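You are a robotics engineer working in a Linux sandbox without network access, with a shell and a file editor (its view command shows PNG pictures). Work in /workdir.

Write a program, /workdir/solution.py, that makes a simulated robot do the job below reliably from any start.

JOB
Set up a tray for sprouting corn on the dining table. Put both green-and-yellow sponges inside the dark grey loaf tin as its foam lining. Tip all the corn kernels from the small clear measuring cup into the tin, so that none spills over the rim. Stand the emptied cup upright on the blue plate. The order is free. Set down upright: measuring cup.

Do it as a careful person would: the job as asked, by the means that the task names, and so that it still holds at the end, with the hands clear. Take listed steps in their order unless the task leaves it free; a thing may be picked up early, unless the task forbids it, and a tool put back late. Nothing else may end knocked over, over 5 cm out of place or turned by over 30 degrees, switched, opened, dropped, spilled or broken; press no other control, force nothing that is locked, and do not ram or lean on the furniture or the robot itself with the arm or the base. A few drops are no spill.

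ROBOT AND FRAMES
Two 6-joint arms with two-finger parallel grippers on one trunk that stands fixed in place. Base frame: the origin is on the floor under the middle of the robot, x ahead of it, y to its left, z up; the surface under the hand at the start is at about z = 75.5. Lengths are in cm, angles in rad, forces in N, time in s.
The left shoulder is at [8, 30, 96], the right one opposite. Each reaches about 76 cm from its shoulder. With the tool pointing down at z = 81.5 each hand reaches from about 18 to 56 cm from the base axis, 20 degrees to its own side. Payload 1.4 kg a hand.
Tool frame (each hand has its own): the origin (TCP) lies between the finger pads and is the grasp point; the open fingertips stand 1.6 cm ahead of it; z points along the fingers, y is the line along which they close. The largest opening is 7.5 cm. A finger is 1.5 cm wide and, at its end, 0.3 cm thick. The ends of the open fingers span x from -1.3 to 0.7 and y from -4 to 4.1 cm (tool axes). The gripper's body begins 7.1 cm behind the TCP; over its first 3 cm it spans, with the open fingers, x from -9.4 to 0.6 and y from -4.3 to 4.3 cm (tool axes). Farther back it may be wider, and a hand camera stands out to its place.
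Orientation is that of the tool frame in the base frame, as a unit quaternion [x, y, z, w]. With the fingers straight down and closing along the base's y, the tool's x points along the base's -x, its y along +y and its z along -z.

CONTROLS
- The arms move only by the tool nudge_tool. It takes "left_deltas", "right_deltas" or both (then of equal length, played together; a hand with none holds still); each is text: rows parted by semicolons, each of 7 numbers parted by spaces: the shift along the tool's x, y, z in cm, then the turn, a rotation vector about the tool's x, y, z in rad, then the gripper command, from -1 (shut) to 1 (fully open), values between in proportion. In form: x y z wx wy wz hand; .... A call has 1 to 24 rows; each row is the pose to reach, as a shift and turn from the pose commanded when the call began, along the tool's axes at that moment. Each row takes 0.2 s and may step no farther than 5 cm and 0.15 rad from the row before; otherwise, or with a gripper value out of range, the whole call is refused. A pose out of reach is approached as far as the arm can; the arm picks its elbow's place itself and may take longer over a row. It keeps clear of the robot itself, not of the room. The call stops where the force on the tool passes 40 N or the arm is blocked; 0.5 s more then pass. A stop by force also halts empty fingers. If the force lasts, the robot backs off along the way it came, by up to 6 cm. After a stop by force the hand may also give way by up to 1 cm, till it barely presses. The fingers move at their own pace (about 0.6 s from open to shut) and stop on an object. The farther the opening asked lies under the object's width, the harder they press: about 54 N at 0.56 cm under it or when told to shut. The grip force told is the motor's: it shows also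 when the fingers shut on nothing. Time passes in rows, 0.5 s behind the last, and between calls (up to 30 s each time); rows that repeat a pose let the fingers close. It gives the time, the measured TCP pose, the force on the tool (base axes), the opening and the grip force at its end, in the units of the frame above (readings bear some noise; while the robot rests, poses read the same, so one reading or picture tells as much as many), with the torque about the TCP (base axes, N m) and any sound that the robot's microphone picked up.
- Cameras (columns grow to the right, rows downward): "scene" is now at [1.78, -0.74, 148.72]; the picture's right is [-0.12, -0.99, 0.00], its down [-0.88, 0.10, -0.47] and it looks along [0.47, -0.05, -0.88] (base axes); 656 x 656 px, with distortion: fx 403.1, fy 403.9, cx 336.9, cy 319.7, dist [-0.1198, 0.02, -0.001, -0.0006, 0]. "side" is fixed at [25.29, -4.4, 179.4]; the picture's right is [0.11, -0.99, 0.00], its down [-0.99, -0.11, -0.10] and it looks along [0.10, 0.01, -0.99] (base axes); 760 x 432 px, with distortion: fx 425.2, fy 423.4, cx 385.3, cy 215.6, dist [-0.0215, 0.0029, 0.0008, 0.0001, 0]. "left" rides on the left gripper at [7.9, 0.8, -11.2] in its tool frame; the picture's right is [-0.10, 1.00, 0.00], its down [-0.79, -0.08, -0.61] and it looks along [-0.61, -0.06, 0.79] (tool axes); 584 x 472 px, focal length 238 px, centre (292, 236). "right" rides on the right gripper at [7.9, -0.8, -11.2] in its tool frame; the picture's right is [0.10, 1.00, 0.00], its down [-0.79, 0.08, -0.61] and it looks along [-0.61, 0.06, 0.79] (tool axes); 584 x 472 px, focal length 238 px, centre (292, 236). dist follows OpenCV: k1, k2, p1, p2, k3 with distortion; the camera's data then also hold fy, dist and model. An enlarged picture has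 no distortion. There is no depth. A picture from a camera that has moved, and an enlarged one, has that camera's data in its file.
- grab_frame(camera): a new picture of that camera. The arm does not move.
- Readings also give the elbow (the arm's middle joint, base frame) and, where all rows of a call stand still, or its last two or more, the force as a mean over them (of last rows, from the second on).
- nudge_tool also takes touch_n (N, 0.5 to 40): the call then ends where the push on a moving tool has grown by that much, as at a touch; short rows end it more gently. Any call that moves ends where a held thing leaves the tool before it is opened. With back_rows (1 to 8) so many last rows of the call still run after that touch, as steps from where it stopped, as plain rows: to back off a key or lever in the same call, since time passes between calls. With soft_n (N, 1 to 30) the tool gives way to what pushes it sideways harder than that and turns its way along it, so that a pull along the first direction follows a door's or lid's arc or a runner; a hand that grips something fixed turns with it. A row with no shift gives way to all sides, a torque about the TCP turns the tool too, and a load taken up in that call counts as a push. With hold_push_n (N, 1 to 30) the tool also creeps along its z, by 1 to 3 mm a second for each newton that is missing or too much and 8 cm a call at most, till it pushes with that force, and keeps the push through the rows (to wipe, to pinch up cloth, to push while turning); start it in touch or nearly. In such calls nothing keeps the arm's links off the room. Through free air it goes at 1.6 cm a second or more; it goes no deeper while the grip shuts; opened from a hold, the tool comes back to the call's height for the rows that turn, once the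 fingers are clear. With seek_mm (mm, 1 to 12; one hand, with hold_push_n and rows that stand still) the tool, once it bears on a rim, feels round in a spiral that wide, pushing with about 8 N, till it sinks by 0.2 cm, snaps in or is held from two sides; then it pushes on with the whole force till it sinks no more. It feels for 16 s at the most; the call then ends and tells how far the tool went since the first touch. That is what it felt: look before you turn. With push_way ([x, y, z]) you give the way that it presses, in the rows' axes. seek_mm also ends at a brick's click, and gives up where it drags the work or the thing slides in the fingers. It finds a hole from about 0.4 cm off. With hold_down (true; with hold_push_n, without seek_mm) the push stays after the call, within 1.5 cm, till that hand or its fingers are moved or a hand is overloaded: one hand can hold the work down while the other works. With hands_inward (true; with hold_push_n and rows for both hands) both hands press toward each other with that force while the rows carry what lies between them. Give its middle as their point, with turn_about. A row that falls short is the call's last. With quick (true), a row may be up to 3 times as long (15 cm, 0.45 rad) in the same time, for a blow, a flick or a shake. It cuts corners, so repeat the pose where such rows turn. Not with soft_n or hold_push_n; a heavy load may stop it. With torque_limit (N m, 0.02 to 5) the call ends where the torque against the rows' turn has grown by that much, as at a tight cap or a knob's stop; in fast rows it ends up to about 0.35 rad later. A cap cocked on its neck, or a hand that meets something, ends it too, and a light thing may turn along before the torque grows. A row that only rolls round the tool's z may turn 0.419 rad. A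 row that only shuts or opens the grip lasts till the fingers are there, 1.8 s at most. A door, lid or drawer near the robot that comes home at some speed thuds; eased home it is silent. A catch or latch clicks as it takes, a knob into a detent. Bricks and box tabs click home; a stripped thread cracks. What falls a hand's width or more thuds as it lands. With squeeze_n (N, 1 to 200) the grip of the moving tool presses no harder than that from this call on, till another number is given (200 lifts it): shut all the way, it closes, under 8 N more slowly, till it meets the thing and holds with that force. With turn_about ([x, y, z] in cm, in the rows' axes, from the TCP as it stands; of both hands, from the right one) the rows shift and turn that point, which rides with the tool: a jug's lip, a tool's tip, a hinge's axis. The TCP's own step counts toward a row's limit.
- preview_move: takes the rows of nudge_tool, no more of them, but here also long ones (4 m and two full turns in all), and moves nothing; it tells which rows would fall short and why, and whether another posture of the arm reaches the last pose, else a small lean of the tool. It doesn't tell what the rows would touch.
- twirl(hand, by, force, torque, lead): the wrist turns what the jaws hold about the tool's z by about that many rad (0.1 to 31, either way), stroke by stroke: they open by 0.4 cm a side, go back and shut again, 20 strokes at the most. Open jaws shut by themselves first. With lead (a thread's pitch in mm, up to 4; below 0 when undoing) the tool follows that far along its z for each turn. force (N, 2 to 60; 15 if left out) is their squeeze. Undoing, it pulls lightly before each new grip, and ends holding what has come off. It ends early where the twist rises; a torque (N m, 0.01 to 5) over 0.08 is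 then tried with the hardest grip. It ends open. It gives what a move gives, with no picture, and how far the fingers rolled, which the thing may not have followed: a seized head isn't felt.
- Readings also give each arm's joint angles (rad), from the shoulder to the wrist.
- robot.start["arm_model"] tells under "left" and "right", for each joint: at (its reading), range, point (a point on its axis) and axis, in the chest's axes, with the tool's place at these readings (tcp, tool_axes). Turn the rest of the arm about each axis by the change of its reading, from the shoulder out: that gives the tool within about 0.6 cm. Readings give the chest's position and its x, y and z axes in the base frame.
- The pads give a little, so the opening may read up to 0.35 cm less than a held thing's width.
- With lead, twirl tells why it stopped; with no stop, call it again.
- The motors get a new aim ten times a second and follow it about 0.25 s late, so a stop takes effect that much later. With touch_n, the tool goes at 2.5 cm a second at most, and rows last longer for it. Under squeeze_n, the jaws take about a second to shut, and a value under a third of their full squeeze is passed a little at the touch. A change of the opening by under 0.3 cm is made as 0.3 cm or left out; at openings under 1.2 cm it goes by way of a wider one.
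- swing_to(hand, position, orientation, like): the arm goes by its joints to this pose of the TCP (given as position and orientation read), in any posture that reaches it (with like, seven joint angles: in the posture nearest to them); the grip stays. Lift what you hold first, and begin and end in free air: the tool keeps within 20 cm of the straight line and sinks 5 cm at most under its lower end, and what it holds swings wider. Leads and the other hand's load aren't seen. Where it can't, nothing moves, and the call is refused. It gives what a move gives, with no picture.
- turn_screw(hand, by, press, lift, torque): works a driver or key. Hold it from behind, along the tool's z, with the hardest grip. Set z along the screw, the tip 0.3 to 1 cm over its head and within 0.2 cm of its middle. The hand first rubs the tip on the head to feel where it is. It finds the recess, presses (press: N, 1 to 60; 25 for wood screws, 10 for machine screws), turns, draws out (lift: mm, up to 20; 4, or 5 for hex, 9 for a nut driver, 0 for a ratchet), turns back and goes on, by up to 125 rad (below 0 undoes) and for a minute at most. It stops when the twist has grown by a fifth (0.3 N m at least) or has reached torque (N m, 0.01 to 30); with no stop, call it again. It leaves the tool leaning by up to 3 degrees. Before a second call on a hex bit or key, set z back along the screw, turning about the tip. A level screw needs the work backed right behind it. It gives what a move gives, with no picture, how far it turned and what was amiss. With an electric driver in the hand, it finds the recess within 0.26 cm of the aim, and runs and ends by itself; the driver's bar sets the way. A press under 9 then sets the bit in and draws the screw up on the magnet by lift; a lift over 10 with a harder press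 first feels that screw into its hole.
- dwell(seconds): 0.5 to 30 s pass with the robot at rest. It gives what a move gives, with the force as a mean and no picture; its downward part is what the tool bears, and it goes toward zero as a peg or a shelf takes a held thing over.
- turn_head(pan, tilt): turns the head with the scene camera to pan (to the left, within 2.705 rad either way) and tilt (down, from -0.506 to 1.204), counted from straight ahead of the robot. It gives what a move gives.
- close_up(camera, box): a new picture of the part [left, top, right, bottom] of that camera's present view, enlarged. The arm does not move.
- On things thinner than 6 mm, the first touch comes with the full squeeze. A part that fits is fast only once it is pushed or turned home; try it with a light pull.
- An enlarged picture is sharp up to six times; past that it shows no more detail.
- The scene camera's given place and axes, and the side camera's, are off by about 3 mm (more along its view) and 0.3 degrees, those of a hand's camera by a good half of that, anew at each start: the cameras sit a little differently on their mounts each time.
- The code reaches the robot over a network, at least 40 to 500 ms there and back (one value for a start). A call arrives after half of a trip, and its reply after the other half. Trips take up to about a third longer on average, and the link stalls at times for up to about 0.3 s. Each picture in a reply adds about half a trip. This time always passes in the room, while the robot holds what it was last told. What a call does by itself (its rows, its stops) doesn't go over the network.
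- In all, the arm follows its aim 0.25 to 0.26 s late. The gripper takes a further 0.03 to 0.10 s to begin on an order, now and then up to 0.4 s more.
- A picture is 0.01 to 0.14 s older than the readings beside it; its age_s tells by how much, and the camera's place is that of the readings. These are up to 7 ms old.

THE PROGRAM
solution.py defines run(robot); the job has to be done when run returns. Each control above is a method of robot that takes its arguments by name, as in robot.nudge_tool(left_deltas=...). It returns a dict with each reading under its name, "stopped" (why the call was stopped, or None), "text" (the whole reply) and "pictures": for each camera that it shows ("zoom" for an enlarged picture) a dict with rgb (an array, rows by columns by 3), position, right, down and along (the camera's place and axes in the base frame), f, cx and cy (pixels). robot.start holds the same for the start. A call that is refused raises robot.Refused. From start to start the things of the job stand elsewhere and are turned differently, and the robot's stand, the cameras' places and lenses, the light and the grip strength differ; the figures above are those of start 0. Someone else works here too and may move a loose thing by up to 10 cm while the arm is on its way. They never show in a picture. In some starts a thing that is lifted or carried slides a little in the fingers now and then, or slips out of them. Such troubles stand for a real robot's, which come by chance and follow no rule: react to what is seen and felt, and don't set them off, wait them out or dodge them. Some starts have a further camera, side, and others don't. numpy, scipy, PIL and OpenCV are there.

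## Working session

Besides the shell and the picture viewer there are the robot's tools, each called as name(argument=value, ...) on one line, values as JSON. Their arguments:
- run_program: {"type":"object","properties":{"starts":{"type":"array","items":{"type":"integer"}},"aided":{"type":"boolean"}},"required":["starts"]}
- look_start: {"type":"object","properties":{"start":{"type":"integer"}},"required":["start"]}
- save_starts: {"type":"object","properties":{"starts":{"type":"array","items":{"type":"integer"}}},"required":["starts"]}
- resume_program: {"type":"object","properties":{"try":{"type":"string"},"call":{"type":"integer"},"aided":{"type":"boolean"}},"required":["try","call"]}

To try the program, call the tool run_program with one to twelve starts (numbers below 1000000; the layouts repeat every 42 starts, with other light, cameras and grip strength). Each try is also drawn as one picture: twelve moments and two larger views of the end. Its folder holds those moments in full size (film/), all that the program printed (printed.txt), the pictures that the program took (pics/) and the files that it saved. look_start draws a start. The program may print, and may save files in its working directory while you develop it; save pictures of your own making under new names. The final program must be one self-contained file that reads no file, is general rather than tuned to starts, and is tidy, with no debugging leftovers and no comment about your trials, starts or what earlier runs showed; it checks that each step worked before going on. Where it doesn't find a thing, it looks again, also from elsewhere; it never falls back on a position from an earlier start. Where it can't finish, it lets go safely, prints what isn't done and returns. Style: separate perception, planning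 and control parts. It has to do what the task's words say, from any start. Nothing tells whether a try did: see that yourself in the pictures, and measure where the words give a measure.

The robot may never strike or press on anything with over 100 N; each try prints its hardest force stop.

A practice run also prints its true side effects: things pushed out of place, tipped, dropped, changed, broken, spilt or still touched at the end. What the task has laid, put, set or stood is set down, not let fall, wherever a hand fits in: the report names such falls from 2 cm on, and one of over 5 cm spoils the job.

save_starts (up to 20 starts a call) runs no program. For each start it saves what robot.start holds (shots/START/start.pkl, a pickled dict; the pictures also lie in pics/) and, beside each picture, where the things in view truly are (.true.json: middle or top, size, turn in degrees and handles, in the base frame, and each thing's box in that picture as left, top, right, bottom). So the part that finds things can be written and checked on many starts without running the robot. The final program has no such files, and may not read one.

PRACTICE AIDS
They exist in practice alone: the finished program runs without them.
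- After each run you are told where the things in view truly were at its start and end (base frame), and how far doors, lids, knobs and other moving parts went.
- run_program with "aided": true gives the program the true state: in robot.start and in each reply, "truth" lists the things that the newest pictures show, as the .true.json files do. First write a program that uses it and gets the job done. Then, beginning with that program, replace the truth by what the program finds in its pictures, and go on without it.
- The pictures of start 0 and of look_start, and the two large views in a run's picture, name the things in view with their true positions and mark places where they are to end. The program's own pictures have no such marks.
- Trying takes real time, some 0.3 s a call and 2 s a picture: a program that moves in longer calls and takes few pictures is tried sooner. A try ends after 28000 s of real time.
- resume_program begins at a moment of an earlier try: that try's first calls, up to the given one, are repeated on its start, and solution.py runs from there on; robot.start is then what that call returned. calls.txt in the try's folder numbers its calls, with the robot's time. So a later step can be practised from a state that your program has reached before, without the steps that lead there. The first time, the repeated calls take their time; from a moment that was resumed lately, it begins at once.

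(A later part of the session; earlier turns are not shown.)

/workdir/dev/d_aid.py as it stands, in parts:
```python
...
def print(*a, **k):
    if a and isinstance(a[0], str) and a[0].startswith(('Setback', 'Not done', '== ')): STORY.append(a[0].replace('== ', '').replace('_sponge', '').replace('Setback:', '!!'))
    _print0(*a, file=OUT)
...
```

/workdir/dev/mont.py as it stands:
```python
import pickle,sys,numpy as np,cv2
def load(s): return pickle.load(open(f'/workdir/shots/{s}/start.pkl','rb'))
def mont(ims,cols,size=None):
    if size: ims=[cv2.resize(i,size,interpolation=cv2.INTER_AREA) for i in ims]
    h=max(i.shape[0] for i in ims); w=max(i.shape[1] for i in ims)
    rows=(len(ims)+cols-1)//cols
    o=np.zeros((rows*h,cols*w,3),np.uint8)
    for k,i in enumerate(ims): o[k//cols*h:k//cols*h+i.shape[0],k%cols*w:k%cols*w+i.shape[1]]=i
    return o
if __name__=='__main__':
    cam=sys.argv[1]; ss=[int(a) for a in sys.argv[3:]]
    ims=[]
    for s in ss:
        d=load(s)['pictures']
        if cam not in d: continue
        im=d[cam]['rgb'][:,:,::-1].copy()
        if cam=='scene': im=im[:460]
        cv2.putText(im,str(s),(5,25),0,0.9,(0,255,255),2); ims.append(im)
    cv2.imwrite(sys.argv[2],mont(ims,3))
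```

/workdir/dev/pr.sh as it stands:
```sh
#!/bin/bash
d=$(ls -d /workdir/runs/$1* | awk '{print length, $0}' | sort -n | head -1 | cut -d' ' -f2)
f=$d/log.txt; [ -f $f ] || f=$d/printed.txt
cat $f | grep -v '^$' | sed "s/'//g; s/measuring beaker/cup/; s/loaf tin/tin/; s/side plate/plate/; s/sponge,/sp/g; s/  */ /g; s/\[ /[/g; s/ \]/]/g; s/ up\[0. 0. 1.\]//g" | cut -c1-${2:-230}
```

run_program(starts=[12,25,18,3,5,24,40,17], aided=true)

```text
start 12: the program ran to its end; ended at 218 s after 122 calls; force stops 0; side effects: none; picture: runs/015_start12/film.png
truly, at the start (base frame, cm): sponge middle [45.6, 5.7, 77.1]; loaf tin middle [57.3, -4.9, 79.0], turned -135.0 degrees; sponge middle [77.1, 15.2, 77.1]; measuring beaker middle [48.1, -21.4, 79.3], turned 84.0 degrees; side plate middle [30.3, -15.5, 76.6], turned 57.0 degrees; salt shaker middle [59.3, -32.0, 81.5], turned -135.0 degrees; pepper shaker middle [62.9, -35.6, 81.5], turned -135.0 degrees; serving turntable middle [68.6, -26.2, 77.7], turned to -0.0 degrees (shut 0.0, open 360.0)
truly, at the end (base frame, cm): sponge middle [53.9, -8.4, 78.0]; loaf tin middle [57.3, -5.0, 79.0], turned -135.0 degrees; sponge middle [60.5, -1.8, 78.1]; measuring beaker middle [30.4, -15.6, 79.8], turned 103.0 degrees; side plate middle [30.3, -15.5, 76.6], turned 57.0 degrees
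truly, parts that move: serving turntable turns from 0 (shut) to 360 (open) degrees: -0 at the start, -0 to -0 on the way, -0 at the end
take lay slide slide take lay take_cup pour stand_cup

start 25: the program ran to its end; ended at 218 s after 142 calls; force stops 0; side effects: none; picture: runs/015_start25/film.png
truly, at the start (base frame, cm): sponge middle [58.3, -6.2, 77.1]; loaf tin middle [57.0, -24.0, 79.0], turned -180.0 degrees; sponge middle [76.1, -36.6, 77.1]; measuring beaker middle [39.0, -33.8, 79.3], turned -32.0 degrees; side plate middle [31.0, -12.0, 76.6], turned -180.0 degrees; salt shaker middle [39.3, -44.5, 81.5], turned 180.0 degrees; pepper shaker middle [39.3, -49.7, 81.5], turned 180.0 degrees; serving turntable middle [50.0, -47.0, 77.7], turned to -0.0 degrees (shut 0.0, open 360.0)
truly, at the end (base frame, cm): sponge middle [52.5, -24.0, 78.1]; loaf tin middle [57.0, -24.0, 79.0], turned -180.0 degrees; sponge middle [74.8, -32.4, 78.8]; measuring beaker middle [31.0, -12.1, 79.8], turned -19.0 degrees; side plate middle [31.0, -12.0, 76.6], turned -180.0 degrees
truly, parts that move: serving turntable turns from 0 (shut) to 360 (open) degrees: -0 at the start, -0 to 0.3 on the way, 0.3 at the end
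slide take lay slide slide slide !! a sponge is out of reach. let_go take_cup pour stand_cup Not done: a sponge is not in the tin.

start 18: the program ran to its end; ended at 357 s after 165 calls; force stops 0; side effects: none; picture: runs/015_start18/film.png
truly, at the start (base frame, cm): sponge middle [45.5, 5.7, 77.1]; loaf tin middle [66.7, -3.3, 79.0], turned -134.0 degrees; sponge middle [79.8, 16.8, 77.1]; measuring beaker middle [50.8, -23.0, 79.3], turned 12.0 degrees; side plate middle [29.1, -13.6, 76.6], turned 39.0 degrees; salt shaker middle [59.3, -32.0, 81.5], turned -135.0 degrees; pepper shaker middle [62.9, -35.6, 81.5], turned -135.0 degrees; serving turntable middle [68.6, -26.2, 77.7], turned to -0.0 degrees (shut 0.0, open 360.0)
truly, at the end (base frame, cm): sponge middle [70.8, -1.1, 80.2]; loaf tin middle [67.0, -3.4, 79.0], turned -136.0 degrees; sponge middle [76.7, 20.8, 80.2]; measuring beaker middle [29.4, -11.7, 79.8], turned 15.0 degrees; side plate middle [29.1, -13.6, 76.6], turned 39.0 degrees
truly, parts that move: serving turntable turns from 0 (shut) to 360 (open) degrees: -0 at the start, -0 to -0 on the way, -0 at the end
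take lay slide slide slide !! a sponge is not where it was. let_go slide !! a sponge is not where it was. let_go slide !! a sponge is not where it was. let_go slide !! a sponge is not where it was. let_go slide !! a sponge is not where it was. let_go slide !! a sponge is not where it was. let_go slide !! a sponge is not where it was. let_go slide !! a sponge is not where it was. let_go slide !! a sponge is not where it was. let_go take_cup pour stand_cup Not done: a sponge is not in the tin.

start 3: the program ran to its end; ended at 411 s after 183 calls; force stops 0; side effects: none; picture: runs/015_start3/film.png
truly, at the start (base frame, cm): sponge middle [43.9, -4.3, 77.1]; loaf tin middle [62.9, -10.0, 79.0], turned -139.0 degrees; sponge middle [75.3, 6.6, 77.1]; measuring beaker middle [52.1, -26.0, 79.3], turned 178.0 degrees; side plate middle [33.9, -18.4, 76.6], turned -135.0 degrees; salt shaker middle [62.8, -35.5, 81.5], turned -135.0 degrees; pepper shaker middle [66.5, -39.1, 81.5], turned -135.0 degrees; serving turntable middle [72.1, -29.7, 77.7], turned to -0.0 degrees (shut 0.0, open 360.0)
truly, at the end (base frame, cm): sponge middle [66.7, -6.5, 77.5]; loaf tin middle [62.8, -10.0, 79.0], turned -139.0 degrees; sponge middle [77.3, 7.4, 77.1]; measuring beaker middle [33.5, -18.2, 79.8], turned -170.0 degrees; side plate middle [33.9, -18.4, 76.6], turned -135.0 degrees
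truly, parts that move: serving turntable turns from 0 (shut) to 360 (open) degrees: -0 at the start, -0 to -0 on the way, -0 at the end
take lay slide slide slide slide slide !! a sponge is not where it was. let_go slide !! a sponge is not where it was. let_go slide !! a sponge is not where it was. let_go slide !! a sponge is not where it was. let_go slide !! a sponge is not where it was. let_go slide !! a sponge is not where it was. let_go slide !! a sponge is not where it was. let_go take_cup pour stand_cup Not done: a sponge is not in the tin.

start 5: the program ran to its end; ended at 287 s after 193 calls; force stops 0; side effects: spare sponge was dropped, not set down; sponge was let fall 45 cm into its place; picture: runs/015_start5/film.png
truly, at the start (base frame, cm): sponge middle [58.4, -7.2, 77.1]; loaf tin middle [57.0, -24.0, 79.0], turned -180.0 degrees; sponge middle [77.5, -29.1, 77.1]; measuring beaker middle [40.4, -27.7, 79.3], turned 94.0 degrees; side plate middle [31.0, -12.0, 76.6], turned -180.0 degrees; salt shaker middle [39.3, -44.5, 81.5], turned 180.0 degrees; pepper shaker middle [39.3, -49.7, 81.5], turned 180.0 degrees; serving turntable middle [50.0, -47.0, 77.7], turned to -0.0 degrees (shut 0.0, open 360.0)
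truly, at the end (base frame, cm): sponge middle [53.8, -22.4, 79.5]; loaf tin middle [57.0, -24.0, 79.0], turned 180.0 degrees; sponge middle [61.1, -24.1, 77.5]; measuring beaker middle [31.8, -12.8, 79.8], turned 70.0 degrees; side plate middle [31.0, -12.0, 76.6], turned -180.0 degrees
truly, parts that move: serving turntable turns from 0 (shut) to 360 (open) degrees: -0 at the start, -0 to -0 on the way, -0 at the end
slide take lay slide slide slide take lay look_round_tin take_cup pour stand_cup look_round_tin Not done: a sponge was not found.

start 24: the program ran to its end; ended at 47 s after 32 calls; force stops 0; side effects: none; picture: runs/015_start24/film.png
truly, at the start (base frame, cm): sponge middle [60.2, -8.9, 77.1]; loaf tin middle [57.0, -24.0, 79.0], turned -180.0 degrees; sponge middle [79.1, -32.9, 77.1]; measuring beaker middle [38.9, -31.6, 79.3], turned 127.0 degrees; side plate middle [30.6, -10.2, 76.6], turned 174.0 degrees; salt shaker middle [39.3, -44.5, 81.5], turned 180.0 degrees; pepper shaker middle [39.3, -49.7, 81.5], turned 180.0 degrees; serving turntable middle [50.0, -47.0, 77.7], turned to -0.0 degrees (shut 0.0, open 360.0)
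truly, at the end (base frame, cm): sponge middle [56.5, -22.5, 80.4]; loaf tin middle [57.0, -24.0, 79.0], turned 180.0 degrees; sponge middle [79.1, -32.9, 77.1]; measuring beaker middle [38.9, -31.6, 79.3], turned 127.0 degrees; side plate middle [30.6, -10.2, 76.6], turned 174.0 degrees
truly, parts that move: serving turntable turns from 0 (shut) to 360 (open) degrees: -0 at the start, -0 to -0 on the way, -0 at the end
take lay CRASH ValueError('not enough values to unpack (expected 2, got 0)')

start 40: the program ran to its end; ended at 334 s after 180 calls; force stops 0; side effects: none; picture: runs/015_start40/film.png
truly, at the start (base frame, cm): sponge middle [45.1, -1.8, 77.1]; loaf tin middle [60.8, -8.5, 79.0], turned -135.0 degrees; sponge middle [77.6, 3.6, 77.1]; measuring beaker middle [48.2, -21.1, 79.3], turned -19.0 degrees; side plate middle [31.8, -16.4, 76.6], turned 41.0 degrees; salt shaker middle [62.8, -35.5, 81.5], turned -135.0 degrees; pepper shaker middle [66.5, -39.1, 81.5], turned -135.0 degrees; serving turntable middle [72.1, -29.7, 77.7], turned to -0.0 degrees (shut 0.0, open 360.0)
truly, at the end (base frame, cm): sponge middle [57.8, -11.5, 78.0]; loaf tin middle [60.8, -8.5, 79.0], turned -135.0 degrees; sponge middle [76.7, 8.1, 78.8]; measuring beaker middle [30.9, -16.8, 79.8], turned -24.0 degrees; side plate middle [31.8, -16.4, 76.6], turned 41.0 degrees
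truly, parts that move: serving turntable turns from 0 (shut) to 360 (open) degrees: -0 at the start, -0 to -0 on the way, -0 at the end
take lay slide slide slide slide slide slide slide slide !! a sponge is out of reach. let_go take_cup pour stand_cup Not done: a sponge is not in the tin.

start 17: the program ran to its end; ended at 193 s after 113 calls; force stops 0; side effects: none; picture: runs/015_start17/film.png
truly, at the start (base frame, cm): sponge middle [47.4, 3.0, 77.1]; loaf tin middle [60.9, -4.7, 79.0], turned 52.0 degrees; sponge middle [73.7, 13.3, 77.1]; measuring beaker middle [50.9, -25.2, 79.3], turned -86.0 degrees; side plate middle [29.9, -11.5, 76.6], turned -141.0 degrees; salt shaker middle [59.3, -32.0, 81.5], turned -135.0 degrees; pepper shaker middle [62.9, -35.6, 81.5], turned -135.0 degrees; serving turntable middle [68.6, -26.2, 77.7], turned to -0.0 degrees (shut 0.0, open 360.0)
truly, at the end (base frame, cm): sponge middle [63.4, -1.4, 78.1]; loaf tin middle [60.9, -4.7, 79.0], turned 52.0 degrees; sponge middle [63.3, 12.2, 77.1]; measuring beaker middle [29.4, -11.4, 79.8], turned -53.0 degrees; side plate middle [29.9, -11.5, 76.6], turned -141.0 degrees
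truly, parts that move: serving turntable turns from 0 (shut) to 360 (open) degrees: -0 at the start, -0 to -0 on the way, -0 at the end
take lay slide slide look_round_tin take_cup pour stand_cup look_round_tin Not done: a sponge was not found.
```

```bash
cd /workdir/dev; cat > st.sh <<'EOF'
#!/bin/bash
# steps and survey truths of a run
./pr.sh $1 400 | grep "^== \(slide\|take_sp\|lay\|look\)\|scene survey\|Setback\|-> survey" | python3 -c "
import sys,re
for l in sys.stdin:
    l=l.rstrip()
    if 'scene survey' in l: print(' true', re.match(r' shot (\d+)',l).group(1), ' '.join(re.findall(r'\(sp (\[.*?\], [\d.]+, -?\d+)\)',l)))
    elif '-> survey' in l: print(' seen', ' '.join(l.split('| sp')[1:]))
    else: print(l.replace('_sponge','')[:170])
" | head -${2:-40}
EOF
chmod +x st.sh; for r in 3 40; do echo "#### $r"; ./st.sh 015_start$r 28; done
```

```text
#### 3
 true 3 [43.9, -4.3, 77.1], 78.7, -148 [75.3, 6.6, 77.1], 78.7, 112
 seen  [43.89 -4.29 77.1] yaw32   [75.16 6.62 77.1] yaw114
== take ([43.89 -4.29 77.1] yaw32, [43.89 -4.29 78.31] yaw-148 up[0.54 0.34 -0.77])
== lay ([0.98 0. 1.58] yaw-180 up[-0.63 0. -0.78])
 true 13 [66.7, -6.5, 77.5], 79.1, 41 [75.3, 6.6, 77.1], 78.7, 112
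 seen  [75.13 6.62 77.1] yaw110   [66.74 -6.61 77.83] yaw43 up[-0.02 -0.06 1.]
== slide ([75.13 6.62 77.1] yaw110, Slide above=True from [72.92 7.13 79.72] to [63.01 11.68 79.72] end [66.04 10.79 77.1] yaw110)
 true 17 [66.7, -6.5, 77.5], 79.1, 41 [72.0, 6.4, 78.8], 82.0, -74
 seen  [66.75 -6.62 77.82] yaw42 up[-0.01 -0.06 1.]   [72.01 6.53 78.75] yaw107 up[0.96 0.28 0.]
== slide ([72.01 6.53 78.75] yaw107 up[0.96 0.28 0.], Slide above=False from [68.81 7.3 81.77] to [73.6 8.73 81.77] end [76.8 7.95 77.1] yaw107)
 true 21 [66.7, -6.5, 77.5], 79.1, 41 [76.5, 7.7, 77.1], 78.7, 105
 seen  [76.28 7.72 77.1] yaw106   [66.75 -6.61 77.83] yaw43 up[-0.02 -0.06 1.]
== slide ([76.28 7.72 77.1] yaw106, Slide above=True from [74.7 8.86 79.77] to [64.15 11.58 79.77] end [66.59 10.21 77.1] yaw106)
 true 25 [66.7, -6.5, 77.5], 79.1, 41 [72.5, 7.3, 78.8], 82.0, -89
 seen  [66.74 -6.59 77.83] yaw43 up[-0.02 -0.06 1.]   [72.59 7.33 78.75] yaw91 up[1. 0.01 0.]
== slide ([72.59 7.33 78.75] yaw91 up[1. 0.01 0.], Slide above=False from [69.58 5.95 81.49] to [74.58 6.02 81.49] end [77.59 7.39 77.1] yaw91)
 true 29 [66.7, -6.5, 77.5], 79.1, 41 [77.3, 7.4, 77.1], 78.7, 91
 seen  [75.16 7.25 78.75] yaw92 up[1. 0.03 0.]   [66.75 -6.62 77.83] yaw42 up[-0.02 -0.06 1.]
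== slide ([75.16 7.25 78.75] yaw92 up[1. 0.03 0.], Slide above=False from [72.45 9.79 81.28] to [77.45 9.95 81.28] end [80.15 7.41 77.1] yaw92)
Setback: a sponge is not where it was.
 true 32 [66.7, -6.5, 77.5], 79.1, 41 [77.3, 7.4, 77.1], 78.7, 91
 seen  [75.16 7.25 78.75] yaw92 up[1. 0.03 0.]   [66.74 -6.6 77.83] yaw42 up[-0.02 -0.06 1.]
== slide ([75.16 7.25 78.75] yaw92 up[1. 0.03 0.], Slide above=False from [72.44 9.78 81.28] to [77.44 9.95 81.28] end [80.15 7.41 77.1] yaw92)
Setback: a sponge is not where it was.
 true 35 [66.7, -6.5, 77.5], 79.1, 41 [77.3, 7.4, 77.1], 78.7, 91
 seen  [75.17 7.26 78.75] yaw92 up[1. 0.03 0.]   [66.76 -6.61 77.83] yaw42 up[-0.02 -0.06 1.]
== slide ([75.17 7.26 78.75] yaw92 up[1. 0.03 0.], Slide above=False from [72.46 9.8 81.28] to [77.46 9.96 81.28] end [80.17 7.42 77.1] yaw92)
Setback: a sponge is not where it was.
#### 40
 true 3 [45.1, -1.8, 77.1], 78.7, 145 [77.6, 3.6, 77.1], 78.7, 40
 seen  [44.87 -2.04 77.1] yaw146   [77. 3.31 77.1] yaw44
== take ([44.87 -2.04 77.1] yaw146, [44.87 -2.04 78.31] yaw146 up[0.53 -0.36 -0.77])
== lay ([1.13 -0. 1.64] yaw-0 up[-0.66 0. -0.75])
 true 13 [57.8, -11.5, 78.1], 79.8, 135 [77.6, 3.6, 77.1], 78.7, 40
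 seen  [58.01 -11.9 77.83] yaw135 up[-0.05 -0.06 1.]   [77.01 3.31 77.1] yaw44
== slide ([77.01 3.31 77.1] yaw44, Slide above=True from [75.33 3.29 79.5] to [67.8 11.18 79.5] end [70.11 10.55 77.1] yaw44)
 true 17 [57.8, -11.5, 78.1], 79.8, 135 [75.0, 7.1, 78.8], 82.0, -138
 seen  [58.02 -11.92 77.83] yaw134 up[-0.05 -0.05 1.]   [75.39 6.74 78.75] yaw40 up[0.65 -0.76 0.]
== slide ([75.39 6.74 78.75] yaw40 up[0.65 -0.76 0.], Slide above=False from [71.77 7.4 81.35] to [75.01 3.6 81.35] end [78.63 2.94 77.1] yaw40)
 true 21 [57.8, -11.5, 78.1], 79.8, 135 [78.2, 3.4, 77.1], 78.7, 42
 seen  [58.02 -11.89 77.83] yaw135 up[-0.05 -0.06 1.]   [77.67 3.19 77.1] yaw44
== slide ([77.67 3.19 77.1] yaw44, Slide above=True from [75.99 3.17 79.5] to [71.78 5.69 79.5] end [74.23 5.25 77.1] yaw44)
 true 25 [57.8, -11.5, 78.1], 79.8, 135 [78.9, 3.9, 77.1], 78.7, 52
 seen  [58. -11.91 77.82] yaw135 up[-0.05 -0.05 1.]   [78.43 3.67 77.1] yaw50
== slide ([78.43 3.67 77.1] yaw50, Slide above=True from [75.85 3.41 79.5] to [68.68 6.71 79.5] end [72.07 6.6 77.1] yaw50)
 true 29 [57.8, -11.5, 78.1], 79.8, 135 [74.3, 6.1, 78.8], 82.0, -106
 seen  [58.01 -11.92 77.83] yaw135 up[-0.05 -0.06 1.]   [73.89 5.67 78.75] yaw73 up[0.96 -0.29 0.]
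== slide ([73.89 5.67 78.75] yaw73 up[0.96 -0.29 0.], Slide above=False from [71.4 7.73 81.55] to [76.19 6.3 81.55] end [78.68 4.24 77.1] yaw73)
 true 33 [57.8, -11.5, 78.1], 79.8, 135 [78.9, 4.7, 77.1], 78.7, -105
 seen  [58.04 -11.93 77.83] yaw135 up[-0.05 -0.06 1.]   [78.36 4.6 77.1] yaw74
== slide ([78.36 4.6 77.1] yaw74, Slide above=True from [76.29 4.93 79.5] to [66.9 10.47 79.5] end [69.75 9.68 77.1] yaw74)
 true 37 [57.8, -11.5, 78.1], 79.8, 135 [75.1, 6.2, 78.8], 82.0, -105
 seen  [58. -11.89 77.83] yaw135 up[-0.05 -0.05 1.]   [74.86 5.94 78.75] yaw72 up[0.95 -0.3 0.]
== slide ([74.86 5.94 78.75] yaw72 up[0.95 -0.3 0.], Slide above=False from [72.3 8.03 81.35] to [77.06 6.52 81.35] end [79.62 4.43 77.1] yaw72)
 true 41 [57.8, -11.5, 78.1], 79.8, 135 [79.8, 5.0, 77.1], 78.7, -105
 seen  [79.25 4.75 77.1] yaw75   [58.02 -11.9 77.83] yaw135 up[-0.05 -0.06 1.]
== slide ([79.25 4.75 77.1] yaw75, Slide above=True from [76.85 5.98 79.5] to [71.39 15.41 79.5] end [74.23 13.4 77.1] yaw75)
```

```bash
cd /workdir; ls; ls dev; wc -l dev/s*.py; cat dev/build.sh; cat dev/st.sh; cat dev/pr.sh; cat dev/lg.py
```

```text
__pycache__
dev
pics
runs
shots
solution.py
start0
build.sh
d_aid.py
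d_collect.py
d_drag.py
d_push.py
ex1.py
ex2.py
exlib.py
kin.py
lg.py
mont.py
offline.py
p_geom.py
pm.py
pr.sh
replay.py
s0_head.py
s1_geom.py
s2_old.py
s2_see.py
s3_plan.py
s4_ctl.py
s5_job.py
st.sh
sv.py
t10.py
t11.py
t12.py
t13.py
t14.py
t15.py
t16.py
t17.py
t18.py
t19.py
t20.py
t21.py
t22.py
t23.py
t24.py
t25.py
t26.py
t3.py
t4.py
t5.py
t6.py
t7.py
t8.py
t9.py
tab.py
tab2.py
   16 dev/s0_head.py
  302 dev/s1_geom.py
  182 dev/s2_old.py
  514 dev/s2_see.py
  444 dev/s3_plan.py
  136 dev/s4_ctl.py
  253 dev/s5_job.py
    6 dev/sv.py
 1853 total
#!/bin/bash
cd /workdir/dev
{ cat s0_head.py; echo; cat s1_geom.py; echo; echo; cat s2_see.py s3_plan.py s4_ctl.py s5_job.py "$@"; } > /workdir/solution.py
python3 -m py_compile /workdir/solution.py && wc -l /workdir/solution.py
#!/bin/bash
# steps and survey truths of a run
./pr.sh $1 400 | grep "^== \(slide\|take_sp\|lay\|look\)\|scene survey\|Setback\|-> survey" | python3 -c "
import sys,re
for l in sys.stdin:
    l=l.rstrip()
    if 'scene survey' in l: print(' true', re.match(r' shot (\d+)',l).group(1), ' '.join(re.findall(r'\(sp (\[.*?\], [\d.]+, -?\d+)\)',l)))
    elif '-> survey' in l: print(' seen', ' '.join(l.split('| sp')[1:]))
    else: print(l.replace('_sponge','')[:170])
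" | head -${2:-40}
#!/bin/bash
d=$(ls -d /workdir/runs/$1* | awk '{print length, $0}' | sort -n | head -1 | cut -d' ' -f2)
f=$d/log.txt; [ -f $f ] || f=$d/printed.txt
cat $f | grep -v '^$' | sed "s/'//g; s/measuring beaker/cup/; s/loaf tin/tin/; s/side plate/plate/; s/sponge,/sp/g; s/  */ /g; s/\[ /[/g; s/ \]/]/g; s/ up\[0. 0. 1.\]//g" | cut -c1-${2:-230}
import sys,pickle,glob,cv2,numpy as np
from mont import mont
def log(run):
    L=pickle.load(open(sorted(glob.glob(f'/workdir/runs/{run}*'),key=len)[0]+'/log.pkl','rb'))
    for e in L:
        if 'jpg' in e['pic']: e['pic']['rgb']=cv2.imdecode(np.frombuffer(e['pic'].pop('jpg'),np.uint8),1)
    return L
if __name__=='__main__':
    L=log(sys.argv[1]); cols=int(sys.argv[2]); size=int(sys.argv[3]); ims=[]
    for k in (map(int,sys.argv[4].split(',')) if len(sys.argv)>4 else range(len(L))):
        im=L[k]['pic']['rgb'][:,:,::-1].copy(); s=size/im.shape[1]; im=cv2.resize(im,None,fx=s,fy=s,interpolation=cv2.INTER_AREA)
        cv2.putText(im,f"{k} {L[k]['tag']}",(4,16),0,.55,(0,255,255),1); ims.append(im)
    cv2.imwrite('/tmp/a.png',mont(ims,cols))
```

```bash
cd /workdir/dev; cat s0_head.py s1_geom.py
```

```text
"""Line the loaf tin with both sponges, tip the corn into it and stand the cup on the plate.

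Parts: geometry (things, arm, clearances), perception (pictures to poses),
planning (poses to hand paths), control (hand paths to robot calls) and the job itself.
Lengths are in cm, angles in rad, all in the base frame unless a name says otherwise.
"""
import heapq
import itertools
from contextlib import suppress
from dataclasses import dataclass, field, replace

import cv2
import numpy as np
from scipy import ndimage
from scipy.spatial.transform import Rotation, Slerp

# ======================================================================================
# Geometry
# ======================================================================================

TABLE = 75.5
SPONGE = np.array([4.75, 3.25, 1.6])      # half sizes
TIN_RIM = np.array([12.55, 6.55])         # half sizes: outside of the rim, mouth, floor
TIN_MOUTH = np.array([11.8, 5.8])
TIN_BED = np.array([10.7, 4.8])
TIN_HEIGHT, TIN_FLOOR = 7.0, 0.5
CUP_HEIGHT, CUP_MOUTH, CUP_FOOT = 7.5, 2.6, 2.0
PLATE_RADIUS, PLATE_HEIGHT, PLATE_WELL, PLATE_FLOOR = 9.5, 2.2, 5.0, 0.6
STAND_HEIGHT = 2.8                        # of a serving stand
BOARD = (np.array([4.0, 0.0, 87.8]), np.array([11.5, 41.5, 1.7]))   # the robot's shoulder board
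OPENING = 7.5
FINGERTIP = np.array([-0.2, 0.0, 1.6])    # in the tool frame, jaws shut

X, Y, Z = 0, 1, 2
UP = np.array([0.0, 0.0, 1.0])
deg = np.radians


def unit(v):
    v = np.asarray(v, float)
    return v / np.maximum(np.linalg.norm(v, axis=-1, keepdims=True), 1e-9)


def wrap(angle, period=2 * np.pi):
    return (angle + period / 2) % period - period / 2


def heading(angle):
    angle = np.asarray(angle, float)
    return np.stack([np.cos(angle), np.sin(angle), np.zeros_like(angle)], -1)


def rot(axis, angle):
    """Rotation matrices about the X, Y or Z axis."""
    angle = np.asarray(angle, float)
    i, j = (axis + 1) % 3, (axis + 2) % 3
    m = np.zeros(angle.shape + (3, 3))
    m[..., axis, axis] = 1.0
    m[..., i, i] = m[..., j, j] = np.cos(angle)
    m[..., j, i] = np.sin(angle)
    m[..., i, j] = -np.sin(angle)
    return m


def apply(matrix, vector):
    return np.einsum("...ij,...j->...i", matrix, vector)


def inverse(matrix):
    return np.swapaxes(matrix, -1, -2)


def tool_axes(azimuth, pitch, lean=0.0):
    """Tool orientation: down, pitched toward `azimuth` (camera trailing), leant about that way."""
    return rot(Z, azimuth) @ rot(X, lean) @ rot(Y, np.pi - np.asarray(pitch, float))


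def grid(*values):
    """All combinations of the given values, as one flat array for each."""
    return [a.ravel() for a in np.meshgrid(*values, indexing="ij")]


def box_distance(local, half):
    d = np.abs(local) - half
    return np.linalg.norm(np.maximum(d, 0), axis=-1) + np.minimum(d.max(-1), 0)


@dataclass
class Pose:
    """A frame, or a stack of frames: origin and axes (as columns)."""
    at: np.ndarray
    axes: np.ndarray = field(default_factory=lambda: np.eye(3))

    @staticmethod
    def flat(x, y, z, yaw=0.0):
        return Pose(np.stack(np.broadcast_arrays(x, y, z), -1).astype(float), rot(Z, yaw))

    @staticmethod
    def stack(poses, axis=0):
        return Pose(np.stack([p.at for p in poses], axis), np.stack([p.axes for p in poses], axis))

    @staticmethod
    def chain(parts):
        """One stack of the poses in a list of poses and stacks."""
        return Pose(np.concatenate([p.at.reshape(-1, 3) for p in parts]),
                    np.concatenate([p.axes.reshape(-1, 3, 3) for p in parts]))

    @property
    def yaw(self):
        return np.arctan2(self.axes[..., 1, 0], self.axes[..., 0, 0])

    def __getitem__(self, index):
        return Pose(self.at[index], self.axes[index])

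    def __len__(self):
        return len(self.at)

    def __bool__(self):
        return True

    def __matmul__(self, other):
        return Pose(self.at + apply(self.axes, other.at), self.axes @ other.axes)

    def inv(self):
        return Pose(-apply(inverse(self.axes), self.at), inverse(self.axes))

    def moved(self, shift):
        at = self.at + shift
        return Pose(at, np.broadcast_to(self.axes, at.shape + (3,)))

    def outer(self, points):
        """Points (M, 3) of this frame in the outer frame: (..., M, 3)."""
        return self.at[..., None, :] + points @ inverse(self.axes)

    def inner(self, points):
        return (points - self.at) @ self.axes


def levelled(pose, z=None):
    return Pose.flat(pose.at[0], pose.at[1], pose.at[2] if z is None else z, pose.yaw)


def on_edge(sponge):
    return abs(sponge.axes[2, 2]) < 0.5


def hand_hull(opening):
    """Spheres (x, y, z, radius) in the tool frame that cover fingers, gripper and camera."""
    outline = ([(0.45, z) for z in (1.45, 0.5, -0.5, -1.5, -2.5, -3.5, -4.6, -5.8)]
               + [(-0.9, 1.45), (-2.4, 0.1), (-3.9, -1.3), (-5.4, -2.5), (-7.3, -3.7), (-9.2, -5.9)]
               + [(x, -4.6) for x in (-1.0, -2.6, -4.2, -5.9, -7.6, -9.2)])
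    hull = [(x, side * (opening / 2 + 0.15 + 0.37 * min(1.45 - z, 6.1)), z, 0.15)
            for x, z in outline for side in (-1, 1)]
    hull += [(x, y, -7.0, 1.0) for x in (-0.4, -8.4) for y in (-3.4, -1.7, 0.0, 1.7, 3.4)]
    hull += [(-4.4, y, -7.0, 1.0) for y in (-3.4, 3.4)]
    hull += [(-4.4, 0.0, z, 3.1) for z in (-9.0, -12.5, -16.5)]
    hull += [(x, 0.0, -11.1, 0.9) for x in (0.0, 1.6, 3.2, 4.8, 6.4)] + [(8.1, 0.0, -11.2, 1.9)]
    hull = np.array(hull)
    hull[:, 3] += 0.03 * np.maximum(np.linalg.norm(hull[:, :3], axis=1) - 5.0, 0.0)
    return hull


def sponge_hull():
    x, y, z = grid([-1, 0, 1], [-1, 1], [-1, 1])
    return np.c_[np.stack([x, y, z], -1) * (SPONGE - 0.6), np.full(len(x), 0.6)]


def cup_hull():
    """Spheres in the cup's frame, whose origin is the middle of its foot."""
    angle, height = grid(np.arange(8) * np.pi / 4, [0.3, 2.6, 4.9, CUP_HEIGHT - 0.3])
    radius = CUP_FOOT + (CUP_MOUTH - CUP_FOOT) * height / CUP_HEIGHT - 0.3
    return np.c_[heading(angle) * radius[:, None] + height[:, None] * UP, np.full(len(angle), 0.4)]


def carried(hull, held):
    """The hull of a held thing in the tool frame."""
    return np.c_[held.outer(hull[:, :3]), hull[:, 3]]


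class Chain:
    """Closed-form kinematics of one arm: base yaw, three pitch joints, wrist yaw and roll."""
    OFFSET, UPPER, FORE, WRIST = 2.0, 26.4, (-6.0, 24.5), 7.4
    TCP = np.array([4.4, 0.0, 16.63])

    def __init__(self, side, model, chest):
        self.sign = -1.0 if side == "left" else 1.0
        self.root = np.array([model["point"][0][0], model["point"][0][1], 0.0]) + chest
        self.limits = np.array(model["range"], float)

    def joints(self, tool):
        """Joint angles (elbow up) and the room left: rad to a limit, or a fifth of the cm to full stretch."""
        w = tool.at - tool.axes @ self.TCP - self.root
        yaw = np.arctan2(w[..., 1], w[..., 0])
        local = rot(Z, -yaw) @ tool.axes
        pitch = np.arctan2(local[..., 0, 2], local[..., 2, 2]) % (2 * np.pi)
        swing = -np.arcsin(np.clip(local[..., 1, 2], -1, 1))
        roll = np.arctan2(local[..., 1, 0], local[..., 1, 1])
        r = np.hypot(w[..., 0], w[..., 1]) - self.OFFSET - self.WRIST * np.sin(pitch)
        z = w[..., 2] - self.WRIST * np.cos(pitch)
        fore, crook = np.hypot(*self.FORE), np.arctan2(*self.FORE)
        span = np.hypot(r, z)
        bend = np.arccos(np.clip((span ** 2 - self.UPPER ** 2 - fore ** 2) / (2 * self.UPPER * fore), -1, 1))
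        shoulder = np.arctan2(r, z) - np.arctan2(fore * np.sin(bend), self.UPPER + fore * np.cos(bend))
        elbow = bend - crook
        q = np.stack([self.sign * yaw, shoulder, 0 * yaw, elbow, wrap(pitch - shoulder - elbow),
                      np.pi / 2 + self.sign * swing, self.sign * roll], -1)
        room = np.delete(np.minimum(q - self.limits[:, 0], self.limits[:, 1] - q), 2, -1).min(-1)
        room = np.minimum(room, 1.3 - np.abs(swing))
        return q, np.minimum(room, (self.UPPER + fore - span) / 5.0)

    def _links(self, q):
        base = rot(Z, self.sign * q[..., 0])
        pitches = np.cumsum(q[..., [1, 3, 4]], -1)
        upper, fore, wrist = (base @ rot(Y, pitches[..., k]) for k in range(3))
        elbow = self.root + base @ [self.OFFSET, 0, 0] + upper @ [0, 0, self.UPPER]
        return elbow, Pose(elbow + fore @ [self.FORE[0], 0, self.FORE[1]], wrist)

    def tool(self, q):
        q = np.asarray(q, float)
        _, wrist = self._links(q)
        axes = wrist.axes @ rot(X, self.sign * (q[..., 5] - np.pi / 2)) @ rot(Z, self.sign * q[..., 6])
        return Pose(wrist.at + wrist.axes @ [0, 0, self.WRIST] + axes @ self.TCP, axes)

    def arm_hull(self, q):
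        """Centres and radii of spheres on the forearm, the wrist and its motor."""
        elbow, wrist = self._links(q)
        motor = wrist.outer(np.array([[0, 0, 0], [-3.5, 0, self.WRIST], [-7.0, 0, self.WRIST]]))
        fore = np.stack([wrist.at + share * (elbow - wrist.at) for share in (0.3, 0.6)], -2)
        return np.concatenate([motor, fore], -2), np.array([4.8, 3.6, 3.8, 4.0, 4.0])

    def body(self, q, opening):
        """Centres and radii of spheres that cover the whole arm, as a camera sees it."""
        elbow, wrist = self._links(q)
        links = np.concatenate([np.linspace(self.root, elbow, 8), np.linspace(elbow, wrist.at, 8), self.arm_hull(q)[0]])
        hand = hand_hull(opening)
        return np.r_[links, self.tool(q).outer(hand[:, :3])], np.r_[np.full(len(links), 5.0), hand[:, 3] + 1.2]


class Field:
    """Values on a regular grid in the base frame, read at the nearest cell."""

    def __init__(self, values, corner, cell=1.0):
        self.values, self.corner, self.cell = values, np.asarray(corner, float), cell

    def __call__(self, points):
        index = np.rint((points[..., :self.values.ndim] - self.corner) / self.cell).astype(int)
        return self.values[tuple(np.moveaxis(np.clip(index, 0, np.array(self.values.shape) - 1), -1, 0))]


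@dataclass
class World:
    """What is on the table. Tin, plate and cup have their origin on the table, a sponge in its middle."""
    tin: Pose = None
    plate: Pose = None
    cup: Pose = None
    sponges: tuple = ()
    corn: bool = True         # whether corn shows in the cup
    clutter: Field = None     # distance to everything else that stands on the table
    top: Field = None         # distance inward from the table's edge

    def missing(self):
        named = {"the tin": self.tin, "the plate": self.plate, "the cup": self.cup}
        return [name for name, pose in named.items() if pose is None] + ["a sponge"] * (2 - len(self.sponges))

    def without(self, sponge):
        return replace(self, sponges=tuple(s for s in self.sponges if s is not sponge))

    def with_tin(self, tin):
        """The world after the tin has been moved, with what is in it."""
        shift = tin @ self.tin.inv()
        return replace(self, tin=tin, sponges=tuple(shift @ s if self.in_tin(s) else s for s in self.sponges))

    def in_tin(self, sponge):
        middle = self.tin.inner(sponge.at)
        return bool((np.abs(middle[:2]) < TIN_MOUTH).all())

    def on_plate(self, thing):
        return bool(np.linalg.norm((thing.at - self.plate.at)[:2]) < PLATE_WELL)

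    def tin_distance(self, points):
        local = self.tin.inner(points)
        height = local[..., 2]
        share = np.clip(height / TIN_HEIGHT, 0, 1)[..., None]
        out = box_distance(local[..., :2], TIN_BED + (TIN_MOUTH - TIN_BED) * share - 0.8) - 0.8
        wall = box_distance(np.stack([out - 0.38, height], -1), [0.38, TIN_HEIGHT])
        return np.where(out < 0, np.minimum(wall, height - TIN_FLOOR), wall)

    def plate_distance(self, points):
        radius = np.linalg.norm(points[..., :2] - self.plate.at[:2], axis=-1)
        top = np.interp(radius, [PLATE_WELL, PLATE_WELL + 1.5, PLATE_RADIUS], [PLATE_FLOOR, 1.7, PLATE_HEIGHT])
        return box_distance(np.stack([radius, points[..., 2] - TABLE - top + 9], -1), [PLATE_RADIUS, 9])

    def things_distance(self, points):
        """Signed distance of points to the things on the table."""
        found = [np.full(points.shape[:-1], 50.0)]
        if self.tin is not None:
            found.append(self.tin_distance(points))
        if self.plate is not None:
            found.append(self.plate_distance(points))
        if self.cup is not None:
            local = self.cup.inner(points)
            radial = np.stack([np.hypot(local[..., 0], local[..., 1]), local[..., 2] - CUP_HEIGHT / 2], -1)
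            found.append(box_distance(radial, [CUP_MOUTH + 0.4, CUP_HEIGHT / 2 + 0.4]))
        found += [box_distance(s.inner(points), SPONGE) for s in self.sponges]
        if self.clutter is not None:
            found.append(self.clutter(points))
        return np.minimum.reduce(found)

    def gap(self, centres, radii):
        """Least clearance of each set of spheres (..., M, 3) from table, things and board."""
        gaps = centres[..., 2] - radii - TABLE
        low = gaps < 17.0
        points = centres[low]
        distance = np.minimum(self.things_distance(points), box_distance(points - BOARD[0], BOARD[1]) - 1.0)
        gaps[low] = np.minimum(gaps[low], distance - np.broadcast_to(radii, gaps.shape)[low])
        return gaps.min(-1)
```

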